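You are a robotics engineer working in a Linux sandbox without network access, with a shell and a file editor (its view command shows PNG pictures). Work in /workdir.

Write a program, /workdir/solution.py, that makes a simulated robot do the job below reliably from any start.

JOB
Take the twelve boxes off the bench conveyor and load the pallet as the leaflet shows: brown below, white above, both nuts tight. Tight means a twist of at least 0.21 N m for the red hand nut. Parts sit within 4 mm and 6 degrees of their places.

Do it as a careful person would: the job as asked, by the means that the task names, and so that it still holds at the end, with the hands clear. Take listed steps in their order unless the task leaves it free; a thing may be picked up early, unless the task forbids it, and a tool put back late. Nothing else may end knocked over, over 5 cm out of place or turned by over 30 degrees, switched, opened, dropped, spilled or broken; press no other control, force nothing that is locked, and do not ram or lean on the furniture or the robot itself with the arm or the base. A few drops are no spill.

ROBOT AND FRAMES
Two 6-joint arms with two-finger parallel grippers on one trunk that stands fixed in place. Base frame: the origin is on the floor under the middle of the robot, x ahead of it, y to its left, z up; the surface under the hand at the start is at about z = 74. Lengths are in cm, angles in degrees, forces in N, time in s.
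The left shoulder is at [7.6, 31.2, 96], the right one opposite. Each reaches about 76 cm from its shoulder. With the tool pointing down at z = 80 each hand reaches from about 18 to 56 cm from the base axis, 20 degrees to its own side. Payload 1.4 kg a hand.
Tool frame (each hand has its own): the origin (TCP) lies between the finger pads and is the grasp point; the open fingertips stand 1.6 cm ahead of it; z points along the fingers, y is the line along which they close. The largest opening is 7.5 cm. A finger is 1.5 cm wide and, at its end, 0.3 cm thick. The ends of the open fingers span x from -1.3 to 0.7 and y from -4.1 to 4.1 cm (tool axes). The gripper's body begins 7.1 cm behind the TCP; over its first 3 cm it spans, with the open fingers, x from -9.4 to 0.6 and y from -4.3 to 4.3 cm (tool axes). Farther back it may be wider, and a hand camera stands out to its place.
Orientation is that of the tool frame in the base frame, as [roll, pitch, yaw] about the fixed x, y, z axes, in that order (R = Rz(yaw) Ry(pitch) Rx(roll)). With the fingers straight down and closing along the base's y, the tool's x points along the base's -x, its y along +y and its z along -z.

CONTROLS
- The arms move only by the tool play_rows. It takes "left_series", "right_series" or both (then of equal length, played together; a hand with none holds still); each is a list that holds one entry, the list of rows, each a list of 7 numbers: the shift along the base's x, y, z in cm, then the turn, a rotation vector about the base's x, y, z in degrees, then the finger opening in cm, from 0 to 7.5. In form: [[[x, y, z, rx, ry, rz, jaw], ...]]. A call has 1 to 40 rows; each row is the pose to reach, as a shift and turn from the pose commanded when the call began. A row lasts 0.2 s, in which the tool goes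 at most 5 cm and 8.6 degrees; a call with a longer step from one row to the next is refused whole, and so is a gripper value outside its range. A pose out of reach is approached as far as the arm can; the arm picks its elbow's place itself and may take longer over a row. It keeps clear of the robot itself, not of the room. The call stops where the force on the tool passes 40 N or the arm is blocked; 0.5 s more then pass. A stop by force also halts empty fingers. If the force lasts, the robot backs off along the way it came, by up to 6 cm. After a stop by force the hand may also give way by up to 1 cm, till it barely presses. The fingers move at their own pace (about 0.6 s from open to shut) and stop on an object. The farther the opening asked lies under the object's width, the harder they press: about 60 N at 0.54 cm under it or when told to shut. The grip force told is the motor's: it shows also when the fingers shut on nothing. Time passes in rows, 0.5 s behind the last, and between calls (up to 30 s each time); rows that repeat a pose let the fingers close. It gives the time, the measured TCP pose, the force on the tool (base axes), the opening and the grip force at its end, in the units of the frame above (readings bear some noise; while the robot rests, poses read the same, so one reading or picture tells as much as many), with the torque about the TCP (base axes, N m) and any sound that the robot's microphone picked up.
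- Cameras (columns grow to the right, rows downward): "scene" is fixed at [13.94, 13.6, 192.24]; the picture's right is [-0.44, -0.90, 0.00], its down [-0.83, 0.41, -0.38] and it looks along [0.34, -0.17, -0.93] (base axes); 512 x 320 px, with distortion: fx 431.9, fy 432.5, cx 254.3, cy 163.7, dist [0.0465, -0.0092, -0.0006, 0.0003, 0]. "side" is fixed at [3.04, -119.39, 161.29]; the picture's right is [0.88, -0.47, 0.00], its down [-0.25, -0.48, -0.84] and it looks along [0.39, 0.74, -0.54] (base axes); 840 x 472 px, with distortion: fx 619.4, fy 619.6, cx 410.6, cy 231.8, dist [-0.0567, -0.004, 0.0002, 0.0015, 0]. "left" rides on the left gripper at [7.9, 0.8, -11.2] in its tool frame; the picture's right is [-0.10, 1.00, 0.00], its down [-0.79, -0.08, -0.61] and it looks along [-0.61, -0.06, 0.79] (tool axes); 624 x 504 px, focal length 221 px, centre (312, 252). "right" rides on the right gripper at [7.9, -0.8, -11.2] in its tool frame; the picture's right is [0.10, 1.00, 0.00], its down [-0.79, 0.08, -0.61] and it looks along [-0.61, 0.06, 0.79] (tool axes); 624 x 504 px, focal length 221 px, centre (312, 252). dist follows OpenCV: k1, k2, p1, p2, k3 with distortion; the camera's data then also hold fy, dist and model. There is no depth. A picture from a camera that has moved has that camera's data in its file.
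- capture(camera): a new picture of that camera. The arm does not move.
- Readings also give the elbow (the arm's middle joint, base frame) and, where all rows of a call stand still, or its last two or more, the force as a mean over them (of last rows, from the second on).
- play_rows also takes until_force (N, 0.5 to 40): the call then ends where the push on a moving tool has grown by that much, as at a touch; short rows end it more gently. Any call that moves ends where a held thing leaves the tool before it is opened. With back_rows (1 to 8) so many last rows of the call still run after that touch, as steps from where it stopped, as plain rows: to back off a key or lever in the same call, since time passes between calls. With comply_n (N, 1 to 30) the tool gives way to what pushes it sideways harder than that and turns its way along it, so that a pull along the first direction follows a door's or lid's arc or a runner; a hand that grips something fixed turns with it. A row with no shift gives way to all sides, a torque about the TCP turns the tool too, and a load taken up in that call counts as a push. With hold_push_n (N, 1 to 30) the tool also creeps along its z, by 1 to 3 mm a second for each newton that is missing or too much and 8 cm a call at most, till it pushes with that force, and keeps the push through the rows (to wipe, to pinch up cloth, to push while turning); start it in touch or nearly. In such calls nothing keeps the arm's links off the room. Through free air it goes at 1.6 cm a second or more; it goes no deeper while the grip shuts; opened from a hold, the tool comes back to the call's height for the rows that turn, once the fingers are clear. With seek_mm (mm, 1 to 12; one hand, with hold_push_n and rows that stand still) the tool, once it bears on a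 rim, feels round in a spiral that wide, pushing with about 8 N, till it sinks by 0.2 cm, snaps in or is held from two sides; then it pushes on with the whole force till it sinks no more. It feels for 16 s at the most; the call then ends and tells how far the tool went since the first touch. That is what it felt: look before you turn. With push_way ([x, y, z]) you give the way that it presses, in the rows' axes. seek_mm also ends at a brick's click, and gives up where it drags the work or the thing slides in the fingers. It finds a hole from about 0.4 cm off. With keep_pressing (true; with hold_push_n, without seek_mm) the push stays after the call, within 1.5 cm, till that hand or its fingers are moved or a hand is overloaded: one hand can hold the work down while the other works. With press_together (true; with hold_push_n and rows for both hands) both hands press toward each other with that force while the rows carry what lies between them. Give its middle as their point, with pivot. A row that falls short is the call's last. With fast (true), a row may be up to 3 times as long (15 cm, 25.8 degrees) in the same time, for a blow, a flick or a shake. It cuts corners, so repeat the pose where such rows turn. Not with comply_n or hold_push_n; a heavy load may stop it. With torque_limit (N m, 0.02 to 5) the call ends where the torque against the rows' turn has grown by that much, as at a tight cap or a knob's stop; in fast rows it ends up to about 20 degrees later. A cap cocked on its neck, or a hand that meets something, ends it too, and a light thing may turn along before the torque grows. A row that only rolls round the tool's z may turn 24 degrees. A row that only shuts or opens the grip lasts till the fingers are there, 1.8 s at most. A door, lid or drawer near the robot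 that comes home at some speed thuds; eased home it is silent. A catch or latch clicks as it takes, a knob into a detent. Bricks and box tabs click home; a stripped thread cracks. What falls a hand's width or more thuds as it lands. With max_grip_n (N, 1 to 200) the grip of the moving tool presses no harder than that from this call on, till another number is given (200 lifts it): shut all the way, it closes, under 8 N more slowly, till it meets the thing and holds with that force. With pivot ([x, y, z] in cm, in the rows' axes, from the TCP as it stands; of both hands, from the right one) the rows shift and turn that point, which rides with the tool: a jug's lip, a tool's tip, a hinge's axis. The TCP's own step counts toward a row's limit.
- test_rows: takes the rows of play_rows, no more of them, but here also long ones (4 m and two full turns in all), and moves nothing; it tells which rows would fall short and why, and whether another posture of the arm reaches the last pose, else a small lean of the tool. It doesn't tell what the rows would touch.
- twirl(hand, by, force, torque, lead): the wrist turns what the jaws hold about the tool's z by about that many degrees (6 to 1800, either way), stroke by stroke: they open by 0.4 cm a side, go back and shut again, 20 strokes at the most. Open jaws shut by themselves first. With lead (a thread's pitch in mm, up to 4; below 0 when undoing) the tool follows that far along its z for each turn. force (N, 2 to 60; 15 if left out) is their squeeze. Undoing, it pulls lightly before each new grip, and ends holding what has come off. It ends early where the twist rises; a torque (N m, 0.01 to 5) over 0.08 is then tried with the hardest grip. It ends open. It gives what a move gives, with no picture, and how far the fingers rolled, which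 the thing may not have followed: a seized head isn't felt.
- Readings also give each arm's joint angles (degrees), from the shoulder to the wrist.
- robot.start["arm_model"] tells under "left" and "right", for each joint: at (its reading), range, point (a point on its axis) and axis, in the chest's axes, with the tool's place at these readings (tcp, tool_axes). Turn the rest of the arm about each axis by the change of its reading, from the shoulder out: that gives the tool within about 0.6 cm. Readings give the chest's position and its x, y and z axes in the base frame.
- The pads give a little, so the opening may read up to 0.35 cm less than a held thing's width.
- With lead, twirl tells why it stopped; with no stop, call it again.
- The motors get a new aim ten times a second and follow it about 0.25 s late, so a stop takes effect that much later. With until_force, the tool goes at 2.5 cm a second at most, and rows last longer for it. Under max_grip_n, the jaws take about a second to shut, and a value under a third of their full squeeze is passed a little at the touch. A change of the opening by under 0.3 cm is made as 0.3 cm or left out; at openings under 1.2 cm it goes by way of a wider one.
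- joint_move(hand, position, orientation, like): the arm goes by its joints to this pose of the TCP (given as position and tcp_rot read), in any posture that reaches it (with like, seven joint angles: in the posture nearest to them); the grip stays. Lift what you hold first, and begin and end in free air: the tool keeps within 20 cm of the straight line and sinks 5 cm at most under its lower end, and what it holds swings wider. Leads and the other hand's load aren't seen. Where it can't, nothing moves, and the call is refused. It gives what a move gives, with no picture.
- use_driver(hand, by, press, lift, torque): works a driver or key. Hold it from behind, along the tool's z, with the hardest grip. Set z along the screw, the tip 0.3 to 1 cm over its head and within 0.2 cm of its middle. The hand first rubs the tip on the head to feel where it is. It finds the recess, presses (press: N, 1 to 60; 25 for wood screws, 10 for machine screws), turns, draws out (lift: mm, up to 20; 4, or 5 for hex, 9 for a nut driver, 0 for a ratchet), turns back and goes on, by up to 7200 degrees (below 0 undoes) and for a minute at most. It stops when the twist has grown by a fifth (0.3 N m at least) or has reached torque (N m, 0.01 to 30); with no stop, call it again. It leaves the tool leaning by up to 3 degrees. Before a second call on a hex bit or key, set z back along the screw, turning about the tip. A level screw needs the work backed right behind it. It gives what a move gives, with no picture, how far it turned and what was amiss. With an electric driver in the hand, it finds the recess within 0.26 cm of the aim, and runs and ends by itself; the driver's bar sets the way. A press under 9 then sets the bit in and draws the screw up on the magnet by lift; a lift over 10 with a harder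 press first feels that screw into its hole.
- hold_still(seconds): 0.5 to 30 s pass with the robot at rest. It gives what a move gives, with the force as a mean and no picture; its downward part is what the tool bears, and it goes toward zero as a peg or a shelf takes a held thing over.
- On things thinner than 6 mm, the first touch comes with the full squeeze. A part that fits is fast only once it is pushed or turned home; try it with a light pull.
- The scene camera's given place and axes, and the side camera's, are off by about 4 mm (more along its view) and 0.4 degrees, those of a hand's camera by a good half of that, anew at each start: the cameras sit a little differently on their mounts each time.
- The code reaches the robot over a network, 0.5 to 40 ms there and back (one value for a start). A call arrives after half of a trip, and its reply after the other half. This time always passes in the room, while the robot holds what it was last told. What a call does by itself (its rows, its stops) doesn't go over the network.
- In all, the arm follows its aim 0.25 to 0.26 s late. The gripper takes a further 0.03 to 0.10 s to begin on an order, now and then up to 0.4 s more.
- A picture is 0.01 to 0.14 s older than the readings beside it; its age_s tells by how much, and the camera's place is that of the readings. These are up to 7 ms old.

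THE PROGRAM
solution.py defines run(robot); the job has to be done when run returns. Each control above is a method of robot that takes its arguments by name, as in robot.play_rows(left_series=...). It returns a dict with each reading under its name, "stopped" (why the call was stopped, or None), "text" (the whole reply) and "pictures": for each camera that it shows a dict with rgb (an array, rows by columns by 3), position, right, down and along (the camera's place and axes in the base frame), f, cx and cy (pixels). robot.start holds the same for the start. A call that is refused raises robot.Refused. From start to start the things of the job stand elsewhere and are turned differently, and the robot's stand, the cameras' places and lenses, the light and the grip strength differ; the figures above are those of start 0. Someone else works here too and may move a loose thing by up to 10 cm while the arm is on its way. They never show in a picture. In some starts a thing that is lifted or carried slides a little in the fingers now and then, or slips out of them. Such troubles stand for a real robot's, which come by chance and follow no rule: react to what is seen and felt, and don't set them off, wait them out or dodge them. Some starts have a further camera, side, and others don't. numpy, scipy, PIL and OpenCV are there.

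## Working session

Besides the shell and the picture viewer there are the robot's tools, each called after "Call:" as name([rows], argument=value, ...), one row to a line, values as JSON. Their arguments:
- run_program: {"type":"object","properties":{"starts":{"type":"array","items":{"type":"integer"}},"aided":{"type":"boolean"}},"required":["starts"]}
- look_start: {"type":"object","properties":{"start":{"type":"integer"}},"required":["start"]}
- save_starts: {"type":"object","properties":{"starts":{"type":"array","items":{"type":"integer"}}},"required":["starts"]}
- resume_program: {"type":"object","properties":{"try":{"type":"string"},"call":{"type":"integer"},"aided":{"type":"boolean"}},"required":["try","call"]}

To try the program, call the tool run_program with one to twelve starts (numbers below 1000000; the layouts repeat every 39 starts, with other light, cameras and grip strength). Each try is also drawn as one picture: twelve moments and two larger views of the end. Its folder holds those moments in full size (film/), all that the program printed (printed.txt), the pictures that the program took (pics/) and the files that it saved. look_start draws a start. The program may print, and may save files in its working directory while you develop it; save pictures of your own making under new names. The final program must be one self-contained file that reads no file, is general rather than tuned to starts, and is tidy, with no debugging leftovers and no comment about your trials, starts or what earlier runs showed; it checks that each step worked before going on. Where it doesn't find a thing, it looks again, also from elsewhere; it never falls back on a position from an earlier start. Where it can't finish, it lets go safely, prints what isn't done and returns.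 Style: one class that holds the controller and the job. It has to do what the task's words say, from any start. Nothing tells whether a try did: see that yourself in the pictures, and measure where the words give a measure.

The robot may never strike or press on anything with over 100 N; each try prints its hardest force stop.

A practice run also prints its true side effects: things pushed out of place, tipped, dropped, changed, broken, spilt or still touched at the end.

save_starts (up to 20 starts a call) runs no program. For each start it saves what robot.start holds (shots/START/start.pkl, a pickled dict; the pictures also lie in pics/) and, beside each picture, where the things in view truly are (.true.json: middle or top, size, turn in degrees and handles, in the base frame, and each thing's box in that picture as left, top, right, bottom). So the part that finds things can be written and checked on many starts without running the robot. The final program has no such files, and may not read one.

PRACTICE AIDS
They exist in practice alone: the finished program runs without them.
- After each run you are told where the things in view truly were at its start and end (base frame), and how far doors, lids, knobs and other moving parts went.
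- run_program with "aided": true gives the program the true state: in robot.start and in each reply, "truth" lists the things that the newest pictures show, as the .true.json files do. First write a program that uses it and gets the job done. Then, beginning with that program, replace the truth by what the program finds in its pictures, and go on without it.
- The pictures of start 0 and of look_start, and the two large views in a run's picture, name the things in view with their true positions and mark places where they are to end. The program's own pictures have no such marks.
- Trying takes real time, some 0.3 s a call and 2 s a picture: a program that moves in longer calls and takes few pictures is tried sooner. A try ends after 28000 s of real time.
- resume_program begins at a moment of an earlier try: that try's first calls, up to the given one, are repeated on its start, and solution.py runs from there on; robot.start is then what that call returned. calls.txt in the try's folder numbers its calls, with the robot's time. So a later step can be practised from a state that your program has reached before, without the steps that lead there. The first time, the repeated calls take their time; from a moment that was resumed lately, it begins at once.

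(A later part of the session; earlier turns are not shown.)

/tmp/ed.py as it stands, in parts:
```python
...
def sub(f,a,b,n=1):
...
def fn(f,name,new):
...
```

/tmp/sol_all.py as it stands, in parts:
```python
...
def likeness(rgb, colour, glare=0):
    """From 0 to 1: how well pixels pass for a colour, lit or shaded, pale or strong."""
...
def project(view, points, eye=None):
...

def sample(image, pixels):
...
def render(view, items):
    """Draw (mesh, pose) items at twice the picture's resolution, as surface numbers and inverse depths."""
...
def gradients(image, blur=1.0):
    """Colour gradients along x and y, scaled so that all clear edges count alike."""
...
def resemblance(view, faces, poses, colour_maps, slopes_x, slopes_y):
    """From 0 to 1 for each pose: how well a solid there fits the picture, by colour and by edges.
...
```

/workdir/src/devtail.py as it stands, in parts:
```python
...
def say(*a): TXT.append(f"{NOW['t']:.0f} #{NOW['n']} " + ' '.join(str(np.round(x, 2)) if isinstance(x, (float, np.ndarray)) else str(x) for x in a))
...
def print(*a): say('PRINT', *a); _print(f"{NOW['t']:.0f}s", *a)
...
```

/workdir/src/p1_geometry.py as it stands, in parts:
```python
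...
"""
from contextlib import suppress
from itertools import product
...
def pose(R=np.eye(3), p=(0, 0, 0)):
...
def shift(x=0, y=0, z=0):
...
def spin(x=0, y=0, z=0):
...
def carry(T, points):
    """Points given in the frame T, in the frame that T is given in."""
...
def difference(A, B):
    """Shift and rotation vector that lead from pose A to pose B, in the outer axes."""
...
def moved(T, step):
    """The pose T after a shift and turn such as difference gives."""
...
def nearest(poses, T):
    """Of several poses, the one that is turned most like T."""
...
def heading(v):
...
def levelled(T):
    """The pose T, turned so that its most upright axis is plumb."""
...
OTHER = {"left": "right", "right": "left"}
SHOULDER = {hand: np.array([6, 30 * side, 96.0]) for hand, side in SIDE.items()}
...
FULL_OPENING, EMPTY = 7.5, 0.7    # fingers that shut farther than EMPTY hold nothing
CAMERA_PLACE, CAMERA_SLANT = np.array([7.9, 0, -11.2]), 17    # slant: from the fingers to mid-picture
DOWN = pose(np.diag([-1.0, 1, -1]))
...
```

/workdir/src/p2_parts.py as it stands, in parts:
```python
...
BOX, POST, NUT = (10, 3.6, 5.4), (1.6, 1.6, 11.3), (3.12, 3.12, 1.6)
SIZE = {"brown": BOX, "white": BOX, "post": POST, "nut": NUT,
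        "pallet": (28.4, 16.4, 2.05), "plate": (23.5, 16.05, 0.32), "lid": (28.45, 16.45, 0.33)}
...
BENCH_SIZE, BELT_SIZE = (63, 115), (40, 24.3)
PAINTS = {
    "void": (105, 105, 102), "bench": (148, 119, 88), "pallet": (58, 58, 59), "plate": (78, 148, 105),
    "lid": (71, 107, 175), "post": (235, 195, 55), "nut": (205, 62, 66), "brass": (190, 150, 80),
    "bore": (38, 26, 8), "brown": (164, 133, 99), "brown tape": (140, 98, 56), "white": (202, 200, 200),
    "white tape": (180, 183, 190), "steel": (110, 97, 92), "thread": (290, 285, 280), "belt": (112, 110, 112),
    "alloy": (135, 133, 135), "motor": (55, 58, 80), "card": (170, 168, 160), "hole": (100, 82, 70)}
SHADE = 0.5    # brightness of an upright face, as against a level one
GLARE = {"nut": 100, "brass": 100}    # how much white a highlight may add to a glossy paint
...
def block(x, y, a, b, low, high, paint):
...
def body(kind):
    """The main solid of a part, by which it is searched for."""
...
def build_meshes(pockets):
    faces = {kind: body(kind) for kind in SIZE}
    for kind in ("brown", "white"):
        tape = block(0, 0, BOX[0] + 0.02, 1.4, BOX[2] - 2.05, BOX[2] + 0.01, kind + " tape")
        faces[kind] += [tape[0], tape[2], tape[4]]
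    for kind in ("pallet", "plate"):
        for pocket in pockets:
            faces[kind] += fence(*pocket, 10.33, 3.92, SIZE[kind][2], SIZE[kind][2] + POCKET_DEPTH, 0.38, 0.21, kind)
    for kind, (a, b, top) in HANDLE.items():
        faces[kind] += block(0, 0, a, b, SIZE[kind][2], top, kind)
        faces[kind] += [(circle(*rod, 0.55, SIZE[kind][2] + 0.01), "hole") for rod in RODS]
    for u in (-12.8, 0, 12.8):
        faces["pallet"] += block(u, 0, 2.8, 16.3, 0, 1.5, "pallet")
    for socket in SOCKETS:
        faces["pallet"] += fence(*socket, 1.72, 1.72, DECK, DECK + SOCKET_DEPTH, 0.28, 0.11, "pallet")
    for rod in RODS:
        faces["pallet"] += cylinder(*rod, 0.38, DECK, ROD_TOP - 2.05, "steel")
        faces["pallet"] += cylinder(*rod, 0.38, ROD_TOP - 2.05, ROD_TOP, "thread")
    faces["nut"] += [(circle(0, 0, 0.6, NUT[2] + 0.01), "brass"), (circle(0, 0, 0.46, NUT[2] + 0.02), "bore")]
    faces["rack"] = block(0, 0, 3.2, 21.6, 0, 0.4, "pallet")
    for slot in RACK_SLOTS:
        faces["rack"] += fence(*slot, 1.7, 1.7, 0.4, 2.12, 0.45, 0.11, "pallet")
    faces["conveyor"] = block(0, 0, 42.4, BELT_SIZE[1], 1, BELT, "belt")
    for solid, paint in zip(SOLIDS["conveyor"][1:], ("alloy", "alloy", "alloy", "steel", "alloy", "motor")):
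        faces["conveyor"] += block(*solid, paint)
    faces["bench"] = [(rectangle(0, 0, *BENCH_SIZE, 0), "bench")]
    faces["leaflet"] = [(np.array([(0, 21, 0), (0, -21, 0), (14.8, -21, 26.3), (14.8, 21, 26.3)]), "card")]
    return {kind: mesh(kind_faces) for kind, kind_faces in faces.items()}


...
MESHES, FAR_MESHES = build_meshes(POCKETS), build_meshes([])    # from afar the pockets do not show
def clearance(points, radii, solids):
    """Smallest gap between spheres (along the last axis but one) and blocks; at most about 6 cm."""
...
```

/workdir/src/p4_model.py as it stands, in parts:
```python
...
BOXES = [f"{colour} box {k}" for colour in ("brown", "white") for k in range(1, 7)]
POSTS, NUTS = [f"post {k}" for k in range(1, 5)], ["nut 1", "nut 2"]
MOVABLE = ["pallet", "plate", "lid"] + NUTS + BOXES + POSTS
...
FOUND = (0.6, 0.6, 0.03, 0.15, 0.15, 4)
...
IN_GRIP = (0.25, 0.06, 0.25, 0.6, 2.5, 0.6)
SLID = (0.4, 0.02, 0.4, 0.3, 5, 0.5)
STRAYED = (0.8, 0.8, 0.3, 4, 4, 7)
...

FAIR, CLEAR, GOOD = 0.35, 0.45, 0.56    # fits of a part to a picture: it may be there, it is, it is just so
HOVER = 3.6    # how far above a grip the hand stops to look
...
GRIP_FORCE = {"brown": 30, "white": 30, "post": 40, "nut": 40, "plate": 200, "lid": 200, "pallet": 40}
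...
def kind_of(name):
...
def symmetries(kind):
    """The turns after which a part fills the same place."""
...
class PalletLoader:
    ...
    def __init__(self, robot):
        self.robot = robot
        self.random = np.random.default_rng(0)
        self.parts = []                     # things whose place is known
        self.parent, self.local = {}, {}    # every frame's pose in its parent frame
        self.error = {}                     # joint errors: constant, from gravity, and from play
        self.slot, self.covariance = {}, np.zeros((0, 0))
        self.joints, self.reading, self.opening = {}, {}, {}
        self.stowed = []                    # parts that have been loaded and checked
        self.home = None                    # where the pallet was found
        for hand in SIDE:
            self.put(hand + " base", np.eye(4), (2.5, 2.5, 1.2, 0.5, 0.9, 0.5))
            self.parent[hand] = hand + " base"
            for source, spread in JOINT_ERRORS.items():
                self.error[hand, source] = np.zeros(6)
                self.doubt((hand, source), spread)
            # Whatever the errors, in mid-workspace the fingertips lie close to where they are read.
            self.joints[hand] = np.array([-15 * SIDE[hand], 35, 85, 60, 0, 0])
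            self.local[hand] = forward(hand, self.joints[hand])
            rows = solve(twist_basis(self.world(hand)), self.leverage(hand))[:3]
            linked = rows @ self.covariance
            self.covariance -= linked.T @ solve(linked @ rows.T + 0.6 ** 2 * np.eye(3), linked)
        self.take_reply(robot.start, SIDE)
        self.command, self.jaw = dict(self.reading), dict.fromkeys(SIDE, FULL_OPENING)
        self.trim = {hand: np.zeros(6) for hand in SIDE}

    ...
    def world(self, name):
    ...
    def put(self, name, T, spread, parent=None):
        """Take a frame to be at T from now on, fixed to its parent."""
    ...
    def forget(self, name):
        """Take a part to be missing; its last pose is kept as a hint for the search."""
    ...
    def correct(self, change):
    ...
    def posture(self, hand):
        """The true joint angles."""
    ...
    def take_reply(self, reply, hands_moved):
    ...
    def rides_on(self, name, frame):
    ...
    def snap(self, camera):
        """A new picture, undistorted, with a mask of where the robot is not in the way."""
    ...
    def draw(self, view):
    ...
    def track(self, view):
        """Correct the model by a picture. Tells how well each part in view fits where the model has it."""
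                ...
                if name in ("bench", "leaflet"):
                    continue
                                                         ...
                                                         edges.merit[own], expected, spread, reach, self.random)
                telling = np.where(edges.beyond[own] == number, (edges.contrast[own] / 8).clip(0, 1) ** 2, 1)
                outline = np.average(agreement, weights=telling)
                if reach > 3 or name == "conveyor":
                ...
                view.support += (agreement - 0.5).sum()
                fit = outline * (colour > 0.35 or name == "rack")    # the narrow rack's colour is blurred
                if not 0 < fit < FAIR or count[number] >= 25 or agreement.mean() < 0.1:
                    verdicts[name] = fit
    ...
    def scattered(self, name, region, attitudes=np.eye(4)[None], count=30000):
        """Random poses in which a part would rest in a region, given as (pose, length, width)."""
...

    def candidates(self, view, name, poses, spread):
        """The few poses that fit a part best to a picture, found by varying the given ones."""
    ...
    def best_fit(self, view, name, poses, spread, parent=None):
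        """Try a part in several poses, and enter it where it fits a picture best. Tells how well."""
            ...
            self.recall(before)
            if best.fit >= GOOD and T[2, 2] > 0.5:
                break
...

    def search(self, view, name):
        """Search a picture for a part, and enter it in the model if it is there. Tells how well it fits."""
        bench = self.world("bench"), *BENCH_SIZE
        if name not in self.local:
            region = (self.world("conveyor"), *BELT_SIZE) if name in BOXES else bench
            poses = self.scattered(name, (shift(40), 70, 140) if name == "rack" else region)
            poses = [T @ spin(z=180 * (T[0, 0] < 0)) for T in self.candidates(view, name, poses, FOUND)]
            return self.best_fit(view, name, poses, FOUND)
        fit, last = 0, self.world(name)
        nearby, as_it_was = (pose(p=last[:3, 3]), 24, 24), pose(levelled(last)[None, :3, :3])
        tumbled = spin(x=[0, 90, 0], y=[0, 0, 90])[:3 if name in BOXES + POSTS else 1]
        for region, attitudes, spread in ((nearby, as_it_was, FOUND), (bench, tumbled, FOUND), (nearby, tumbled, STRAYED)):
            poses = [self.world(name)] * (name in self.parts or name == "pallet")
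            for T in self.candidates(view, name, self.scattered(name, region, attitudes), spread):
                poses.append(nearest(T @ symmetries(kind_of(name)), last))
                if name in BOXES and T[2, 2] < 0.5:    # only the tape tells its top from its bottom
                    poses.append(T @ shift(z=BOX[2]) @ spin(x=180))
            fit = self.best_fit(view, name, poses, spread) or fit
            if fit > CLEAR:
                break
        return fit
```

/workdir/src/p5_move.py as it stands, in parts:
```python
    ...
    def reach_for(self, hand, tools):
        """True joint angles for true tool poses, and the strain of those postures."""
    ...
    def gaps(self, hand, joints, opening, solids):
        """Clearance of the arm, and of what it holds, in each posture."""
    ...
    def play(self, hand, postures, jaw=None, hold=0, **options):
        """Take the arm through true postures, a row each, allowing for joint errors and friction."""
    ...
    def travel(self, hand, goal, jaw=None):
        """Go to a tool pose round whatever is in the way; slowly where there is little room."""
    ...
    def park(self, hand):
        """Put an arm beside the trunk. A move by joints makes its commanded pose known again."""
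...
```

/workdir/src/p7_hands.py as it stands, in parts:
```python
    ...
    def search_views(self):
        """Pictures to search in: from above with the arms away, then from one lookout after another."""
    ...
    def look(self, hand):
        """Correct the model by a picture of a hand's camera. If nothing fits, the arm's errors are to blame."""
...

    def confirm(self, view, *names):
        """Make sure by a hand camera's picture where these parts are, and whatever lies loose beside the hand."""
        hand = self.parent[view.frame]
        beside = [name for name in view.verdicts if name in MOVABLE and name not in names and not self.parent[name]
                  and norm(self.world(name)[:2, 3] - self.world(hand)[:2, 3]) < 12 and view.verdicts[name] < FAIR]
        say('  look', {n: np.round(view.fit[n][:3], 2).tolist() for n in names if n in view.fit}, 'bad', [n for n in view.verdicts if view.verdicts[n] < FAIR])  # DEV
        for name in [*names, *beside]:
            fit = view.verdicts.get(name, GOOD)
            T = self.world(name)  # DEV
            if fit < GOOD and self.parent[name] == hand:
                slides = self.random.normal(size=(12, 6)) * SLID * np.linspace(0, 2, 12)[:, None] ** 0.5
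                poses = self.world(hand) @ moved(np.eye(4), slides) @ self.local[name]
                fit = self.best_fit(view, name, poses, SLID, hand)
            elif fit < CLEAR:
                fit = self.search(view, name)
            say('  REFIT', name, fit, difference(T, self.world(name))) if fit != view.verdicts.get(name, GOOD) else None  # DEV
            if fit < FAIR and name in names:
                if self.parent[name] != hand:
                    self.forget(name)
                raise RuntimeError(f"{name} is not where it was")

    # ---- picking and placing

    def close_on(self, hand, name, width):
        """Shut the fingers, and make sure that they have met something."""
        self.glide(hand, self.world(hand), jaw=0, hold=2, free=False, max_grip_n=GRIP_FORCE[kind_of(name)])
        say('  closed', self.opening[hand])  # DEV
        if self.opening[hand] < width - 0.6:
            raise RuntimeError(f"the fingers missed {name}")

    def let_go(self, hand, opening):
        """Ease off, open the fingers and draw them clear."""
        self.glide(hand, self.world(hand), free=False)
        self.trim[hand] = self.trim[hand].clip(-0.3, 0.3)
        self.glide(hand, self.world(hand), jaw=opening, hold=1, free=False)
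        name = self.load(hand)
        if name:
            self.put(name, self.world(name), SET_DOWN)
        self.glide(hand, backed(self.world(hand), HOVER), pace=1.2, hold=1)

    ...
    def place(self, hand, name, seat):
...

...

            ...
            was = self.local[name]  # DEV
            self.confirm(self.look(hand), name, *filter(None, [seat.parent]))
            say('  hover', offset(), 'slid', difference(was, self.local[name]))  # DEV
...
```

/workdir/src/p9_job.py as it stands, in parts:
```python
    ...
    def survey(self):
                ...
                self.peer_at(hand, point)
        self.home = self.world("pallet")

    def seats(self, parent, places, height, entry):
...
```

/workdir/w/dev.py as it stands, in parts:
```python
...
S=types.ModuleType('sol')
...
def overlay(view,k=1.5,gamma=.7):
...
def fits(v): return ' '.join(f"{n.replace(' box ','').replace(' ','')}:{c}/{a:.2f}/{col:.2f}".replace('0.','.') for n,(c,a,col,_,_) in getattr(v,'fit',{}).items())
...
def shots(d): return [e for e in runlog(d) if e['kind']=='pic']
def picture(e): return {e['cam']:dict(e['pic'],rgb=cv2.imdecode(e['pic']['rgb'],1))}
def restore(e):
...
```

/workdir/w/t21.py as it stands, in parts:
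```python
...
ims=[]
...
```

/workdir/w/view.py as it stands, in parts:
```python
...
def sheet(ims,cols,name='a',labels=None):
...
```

View /workdir/w/a.png

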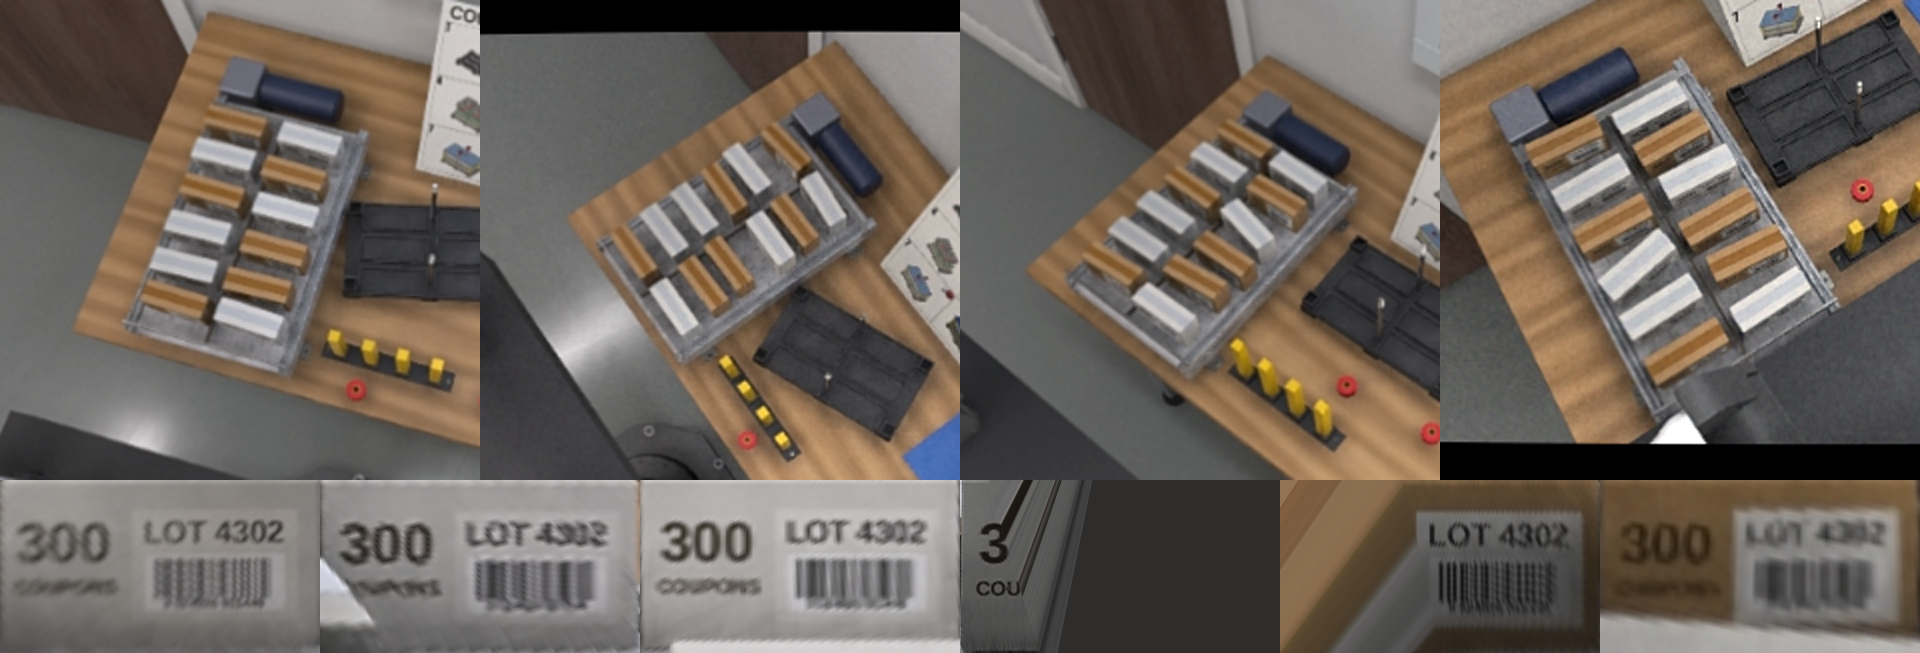

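```bash
cd /workdir/w; python - <<'E'
from ed import *
sub('p2_parts.py','''    for kind in ("pallet", "plate"):
''','''    label = block(1.75, 0, 5.2, BOX[1] + 0.02, 0.93, 4.46, "label")[3][0]
    faces["brown"] += [(carry(spin(z=turn), label), "label") for turn in (0, 180)]
    for kind in ("pallet", "plate"):
''')
sub('p2_parts.py','''"card": (170, 168, 160), "hole": (100, 82, 70)}''','''"card": (170, 168, 160), "hole": (100, 82, 70),
    "label": (190, 190, 190)}''')
sub('p4_model.py','''                telling = np.where(edges.beyond[own] == number, (edges.contrast[own] / 8).clip(0, 1) ** 2, 1)
''','''                telling = ((edges.contrast[own] / 12) ** 2).clip(0.3 * (edges.beyond[own] != number), 1)
''')
sub('p4_model.py','''                fit = outline * (colour > 0.35 or name == "rack")    # the narrow rack's colour is blurred
''','''                fit = outline * (colour > 0.35 or name in ("rack", "pallet") or self.parent[name] is not None)
''')
sub('p4_model.py','SLID = (0.4, 0.02, 0.4, 0.3, 5, 0.5)','SLID = (0.4, 0.06, 0.4, 2.5, 5, 0.5)')
sub('p4_model.py','''        self.home = None                    # where the pallet was found
''','''        self.home = None                    # where the pallet was found
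        self.backdrop = None                # the first scene picture, blank where loose parts stood
        self.misses = Counter()             # how often each part was not recognized where it was expected
''')
sub('p1_geometry.py','from contextlib','from collections import Counter\nfrom contextlib')
fn('p4_model.py','candidates','''
    def search_maps(self, view, name, paint_name):
        """What resemblance needs of a picture. Like parts, and what has not changed, hardly count."""
        colour = np.array(PAINTS[paint_name])
        others = [other for other in self.parts if not self.rides_on(other, name)]
        view.eye = self.world(view.frame)
        drawing = render(view, [(MESHES[kind_of(other)], self.world(other)) for other in others])
        twins = [number for number, other in enumerate(others) if kind_of(other) == kind_of(name)]
        fresh = view.clear & ~np.isin(drawing.owner, twins)[drawing.ids[::2, ::2]]
        lit, shaded = (likeness(view.rgb, k * colour, GLARE.get(paint_name, 0)) for k in (1, SHADE))
        if self.parent[view.frame] is None:
            lit *= (view.rgb.sum(2) / colour.sum()).clip(0, 1) ** (2 * (paint_name == "white"))
            if self.backdrop is not None:
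                same = norm(cv2.GaussianBlur(view.rgb - self.backdrop, (0, 0), 1.2), axis=2) < 22
                fresh &= cv2.erode(same.astype(np.uint8), np.ones((9, 9))) == 0
        colours = np.where(fresh[..., None], np.dstack([lit, shaded]), 0.2)
        colours = np.pad(colours[1:-1, 1:-1], ((1, 1), (1, 1), (0, 0)))
        slopes = gradients(view.rgb, 0.8) * view.clear[..., None]
        return [np.ascontiguousarray(layers, np.float32) for layers in (colours, *np.dsplit(slopes, 2))]

    def candidates(self, view, name, poses, spread):
        """The few poses that fit a part best to a picture, found by varying the given ones."""
        faces, size = body(kind_of(name)), np.array(SIZE.get(kind_of(name), (0, 0, 0)))
        maps, solids = self.search_maps(view, name, faces[0][1]), self.solids([name, "bench"])
        middle, core = np.vstack([faces[0][0], faces[1][0]]).mean(0), max(size.min() / 2 - 0.8, 0)
        lively = cv2.GaussianBlur(norm(np.dstack(maps[1:]), axis=2), (0, 0), 8) ** 0.3
        promise = sample(cv2.blur(maps[0].max(2), (5, 5)) * lively, project(view, carry(poses, middle[None])))[:, 0]
        poses = poses[np.argsort(-promise * self.random.uniform(0.4, 1, len(poses)))[:6000]]
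        for stride in (2, 1.4, 1, 0.5) * (3 if spread == STRAYED else 1) + (0.25, 0):
            centred = poses @ pose(p=middle)
            scores = resemblance(view, faces[:2] if name in NUTS else faces, poses, *maps)
            scores *= clearance(centred[:, None, :3, 3], core, solids) > 0
            # Keep the best of each neighbourhood, so that one spot does not crowd out the others.
            order, marks = np.argsort(-scores), np.c_[centred[:, :3, 3], np.abs(poses[:, :3, :3]) @ size / 2]
            best = order[np.sort(np.unique(marks[order] // 1.5, axis=0, return_index=True)[1])[:20]]
            steps = stride * np.array(spread) * self.random.normal(size=(50, len(best), 6))
            poses = np.vstack([poses[best], *(moved(centred[best], steps) @ pose(p=-middle))])
        view.scores = scores[best[:3]]  # DEV
        apart = norm(marks[best, None] - marks[best], axis=2) > 1
        worthy = scores[best] > max(0.22, 0.75 * scores.max())
        return [poses[k] for k in range(len(best)) if worthy[k] and apart[k, :k].all()][:4]
''')
fn('p4_model.py','search','''
    def search(self, view, name):
        """Search a picture for a part, and enter it in the model if it is there. Tells how well it fits."""
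        bench = self.world("bench"), *BENCH_SIZE
        if name not in self.local:
            region = (self.world("conveyor"), *BELT_SIZE) if name in BOXES else bench
            poses = self.scattered(name, (shift(40), 70, 140) if name == "rack" else region)
            poses = [T @ spin(z=180 * (T[0, 0] < 0)) for T in self.candidates(view, name, poses, FOUND)]
            return self.best_fit(view, name, poses, FOUND)
        # It has been seen before: it may have been shifted, or have fallen on a side, or lean on something.
        fit, last = 0, self.world(name)
        nearby, falls = (pose(p=last[:3, 3]), 24, 24), 3 if name in BOXES + POSTS else 1
        lying = spin(x=[0, 90, 0], y=[0, 0, 90])[:falls]
        leaning = spin(*self.random.normal(0, 7 * falls, (2, 300, 1))) @ lying
        rounds = [(nearby, pose(levelled(last)[None, :3, :3]), FOUND),
                  (nearby if name in self.parts else bench, lying, FOUND), (nearby, leaning.reshape(-1, 4, 4), STRAYED)]
        for region, attitudes, spread in rounds:
            poses = [self.world(name)] * (name in self.parts or name == "pallet")
            for T in self.candidates(view, name, self.scattered(name, region, attitudes), spread):
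                poses.append(nearest(T @ symmetries(kind_of(name)), last))
                if name in BOXES and T[2, 2] < 0.7:    # only tape and label tell its top from its bottom
                    poses.append(T @ shift(z=BOX[2]) @ spin(x=180))
            fit = self.best_fit(view, name, poses, spread) or fit
            say('    round', name, len(poses), view.scores, fit, self.world(name)[:3, 2:].T.ravel())  # DEV
            if fit >= GOOD:
                break
        return fit
''')
sub('p4_model.py','if best.fit >= GOOD and T[2, 2] > 0.5:','if best.fit >= GOOD and T[2, 2] > 0.7:')
sub('p9_job.py','''        self.home = self.world("pallet")
''','''        view = next(self.search_views())
        drawing = self.draw(view)
        loose = np.append(np.isin(self.parts, MOVABLE), False)[drawing.owner][drawing.ids[::2, ::2]]
        self.home, self.backdrop = self.world("pallet"), view.rgb * (view.clear & ~loose)[..., None]
''')
fn('p7_hands.py','confirm','''
    def confirm(self, view, *names):
        """Make sure by a hand camera's picture where these parts are."""
        hand = self.parent[view.frame]
        say('  look', {n: np.round([view.fit[n][0], view.verdicts.get(n, -1)], 2).tolist() for n in names if n in view.fit}, 'bad', [n for n in view.verdicts if view.verdicts[n] < FAIR])  # DEV
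        for name in names:
            fit, needed = view.verdicts.get(name, GOOD), FAIR
            T = self.world(name)  # DEV
            if self.parent[name] == hand:
                slides = self.random.normal(size=(14, 6)) * SLID * np.linspace(0, 3, 14)[:, None] ** 0.5
                poses, needed = self.world(hand) @ moved(np.eye(4), slides) @ self.local[name], POOR
                if fit < GOOD:
                    fit = self.best_fit(view, name, poses, SLID, hand) or fit
            elif name in self.parent.values():
                needed = POOR
            elif fit < CLEAR:
                fit = self.search(view, name) or fit
            say('  REFIT', name, fit, difference(T, self.world(name))) if fit != view.verdicts.get(name, GOOD) else None  # DEV
            if fit < needed * 0.8 ** self.misses[name]:    # what keeps turning up again is just hard to see
                self.misses[name] += 1
                if needed == FAIR:
                    self.forget(name)
                raise RuntimeError(f"{name} is not where it was")
''')
sub('p4_model.py','FAIR, CLEAR, GOOD = 0.35, 0.45, 0.56    # fits of a part to a picture: it may be there, it is, it is just so','POOR, FAIR, CLEAR, GOOD = 0.22, 0.35, 0.48, 0.58    # grades of how well a part fits a picture')
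sub('p7_hands.py','self.confirm(self.look(hand), name, *filter(None, [seat.parent]))','self.confirm(self.look(hand), name, *["pallet"] * bool(seat.parent))')
fn('p7_hands.py','close_on','''
    def close_on(self, hand, name, width):
        """Shut the fingers, wait till they press steadily, and make sure that they have met something."""
        reply = self.play(hand, self.posture(hand), jaw=0, hold=2, max_grip_n=GRIP_FORCE[kind_of(name)])
        for _ in range(8):
            before = self.opening[hand]
            if reply[hand + "_gripper_force"] > 20 and before < width + 0.03:
                break
            reply = self.robot.hold_still(seconds=0.6)
            self.take_reply(reply, [])
            if reply[hand + "_gripper_force"] > 15 and self.opening[hand] > before - 0.03:
                break
        say('  closed', self.opening[hand], reply[hand + "_gripper_force"])  # DEV
        if self.opening[hand] < width - 0.6:
            raise RuntimeError(f"the fingers missed {name}")
''')
fn('p5_move.py','peer_at','''
    def peer_at(self, hand, point):
        """Bring a hand's camera over a point, from a side that the arm finds easy, and take a picture."""
        self.park(OTHER[hand])
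        aside, slant, distance = self.random.uniform((-70, 20, 25), (70, 60, 40), (600, 3)).T
        eyes = pose(p=point) @ spin(z=heading(point - SHOULDER[hand]) + aside) @ spin(y=-slant) @ shift(z=distance)
        tools = eyes @ spin(y=CAMERA_SLANT) @ DOWN @ pose(p=-CAMERA_PLACE)
        joints, cost = self.reach_for(hand, tools)
        usable = np.flatnonzero(np.isfinite(cost))
        if len(usable):
            usable = usable[self.gaps(hand, joints[usable], FULL_OPENING, self.solids(without=[hand])) > 4]
        if not len(usable):
            raise RuntimeError(f"the {hand} camera cannot be brought there")
        self.travel(hand, tools[usable[(cost + slant / 15 + distance / 4)[usable].argmin()]], FULL_OPENING)
        return self.look(hand)
''')
E
sed -i 's/L.__dict__.update(copy.deepcopy(e\[.state.\]));/L.__dict__.update(dict(backdrop=None,misses=Counter())|copy.deepcopy(e["state"]));/' dev.py
python t21.py 015_start39 015_start42 015_start65 015_start72 015_start59
cat > t22.py <<'E'
from dev import *
S.say=lambda *a:print(*[np.round(x,2) if isinstance(x,(float,np.floating)) else x for x in a])
sh=shots('015_start72');g=lambda n:[e for e in sh if e['n']==n][0]
L=restore(sh[2]);L.robot.pics=picture(sh[1]);L.joints=restore(sh[1]).joints;L.correct(np.zeros(len(L.covariance)));view=L.snap('scene');drawing=L.draw(view)
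loose = np.append(np.isin(L.parts, MOVABLE), False)[drawing.owner][drawing.ids[::2, ::2]];bd=view.rgb*(view.clear&~loose)[...,None];ims=[]
for k in range(3):
    L=restore(g(108));L.random=np.random.default_rng(k);L.backdrop=bd;v=L.snap('scene');t=time.time();L.search(v,'brown box 4');T=L.world('brown box 4');L.track(v);ims.append(overlay(v,3)[500:950,400:900])
    L=restore(g(110));L.random=np.random.default_rng(k);L.put('brown box 4',T,FOUND);v=L.look('left')
    try: L.confirm(v,'brown box 4')
    except RuntimeError as e: print(e)
    L.track(v);ims.append(overlay(v,2)[200:650,:560]);print(time.time()-t)
sheet(ims,4)
E
python t22.py
```

```text
015_start39 ['white box 6 err2.3 s[0.77 0.76 0.75] f0.54 [42.49 26.03 84.64]']
015_start42 []
015_start65 []
015_start72 []
015_start59 ['white box 5 err1.7 s[0.9  0.87 0.75] f0.49 [54.79 17.41 78.74]']
    round brown box 4 4 [0.65 0.61 0.61] 0.39 [-0.01 -0.01  1.   33.   11.8  79.14]
    round brown box 4 8 [0.64 0.64 0.64] 0.4 [-0.01 -0.01  1.   33.07 11.74 79.14]
    round brown box 4 9 [0.84 0.83 0.81] 0.58 [-0.89 -0.45 -0.1  36.1  13.33 83.84]
  look {'brown box 4': [262.0, 0.25]} bad ['brown box 4']
    round brown box 4 9 [0.6  0.6  0.59] 0 [-0.89 -0.45 -0.1  36.1  13.31 83.84]
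    round brown box 4 8 [0.53 0.51 0.5 ] 0 [-0.89 -0.45 -0.1  36.1  13.31 83.84]
    round brown box 4 9 [0.73 0.7  0.7 ] 0.43 [-0.79 -0.53 -0.31 37.15 13.38 82.57]
  REFIT brown box 4 0.43 [  1.05   0.07  -1.27  -8.72 -19.05   3.02]
10.109151363372803
    round brown box 4 3 [0.66 0.63 0.6 ] 0.4 [-0.03 -0.    1.   33.14 11.72 79.02]
    round brown box 4 7 [0.74 0.74 0.73] 0.58 [-0.88 -0.47 -0.01 36.53 13.45 80.98]
  look {'brown box 4': [219.0, 0.18]} bad ['brown box 4']
    round brown box 4 9 [0.58 0.58 0.58] 0 [-0.88 -0.47 -0.01 36.53 13.45 80.98]
    round brown box 4 8 [0.59 0.58 0.55] 0 [-0.88 -0.47 -0.01 36.53 13.45 80.98]
    round brown box 4 8 [0.69 0.68 0.67] 0.45 [-0.88 -0.47 -0.11 37.03 13.09 81.95]
  REFIT brown box 4 0.45 [  0.5   -0.36   0.97 -17.66 -15.63  -1.03]
7.570070743560791
    round brown box 4 4 [0.65 0.62 0.6 ] 0.4 [-0.02  0.    1.   33.05 11.72 79.23]
    round brown box 4 8 [0.74 0.74 0.74] 0.55 [-0.89 -0.46 -0.   36.5  13.39 81.02]
    round brown box 4 7 [0.82 0.82 0.81] 0.59 [-0.88 -0.47 -0.02 36.49 13.53 81.04]
  look {'brown box 4': [220.0, 0.19]} bad ['brown box 4']
    round brown box 4 9 [0.5  0.49 0.49] 0 [-0.88 -0.47 -0.02 36.49 13.53 81.04]
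    round brown box 4 9 [0.59 0.59 0.59] 0 [-0.88 -0.47 -0.02 36.49 13.53 81.04]
    round brown box 4 9 [0.83 0.83 0.81] 0.36 [ 0.88  0.47  0.08 31.96  7.48 83.96]
  REFIT brown box 4 0.36 [  -4.54   -6.06    2.92  -23.13   61.62 -165.91]
9.625071048736572
```

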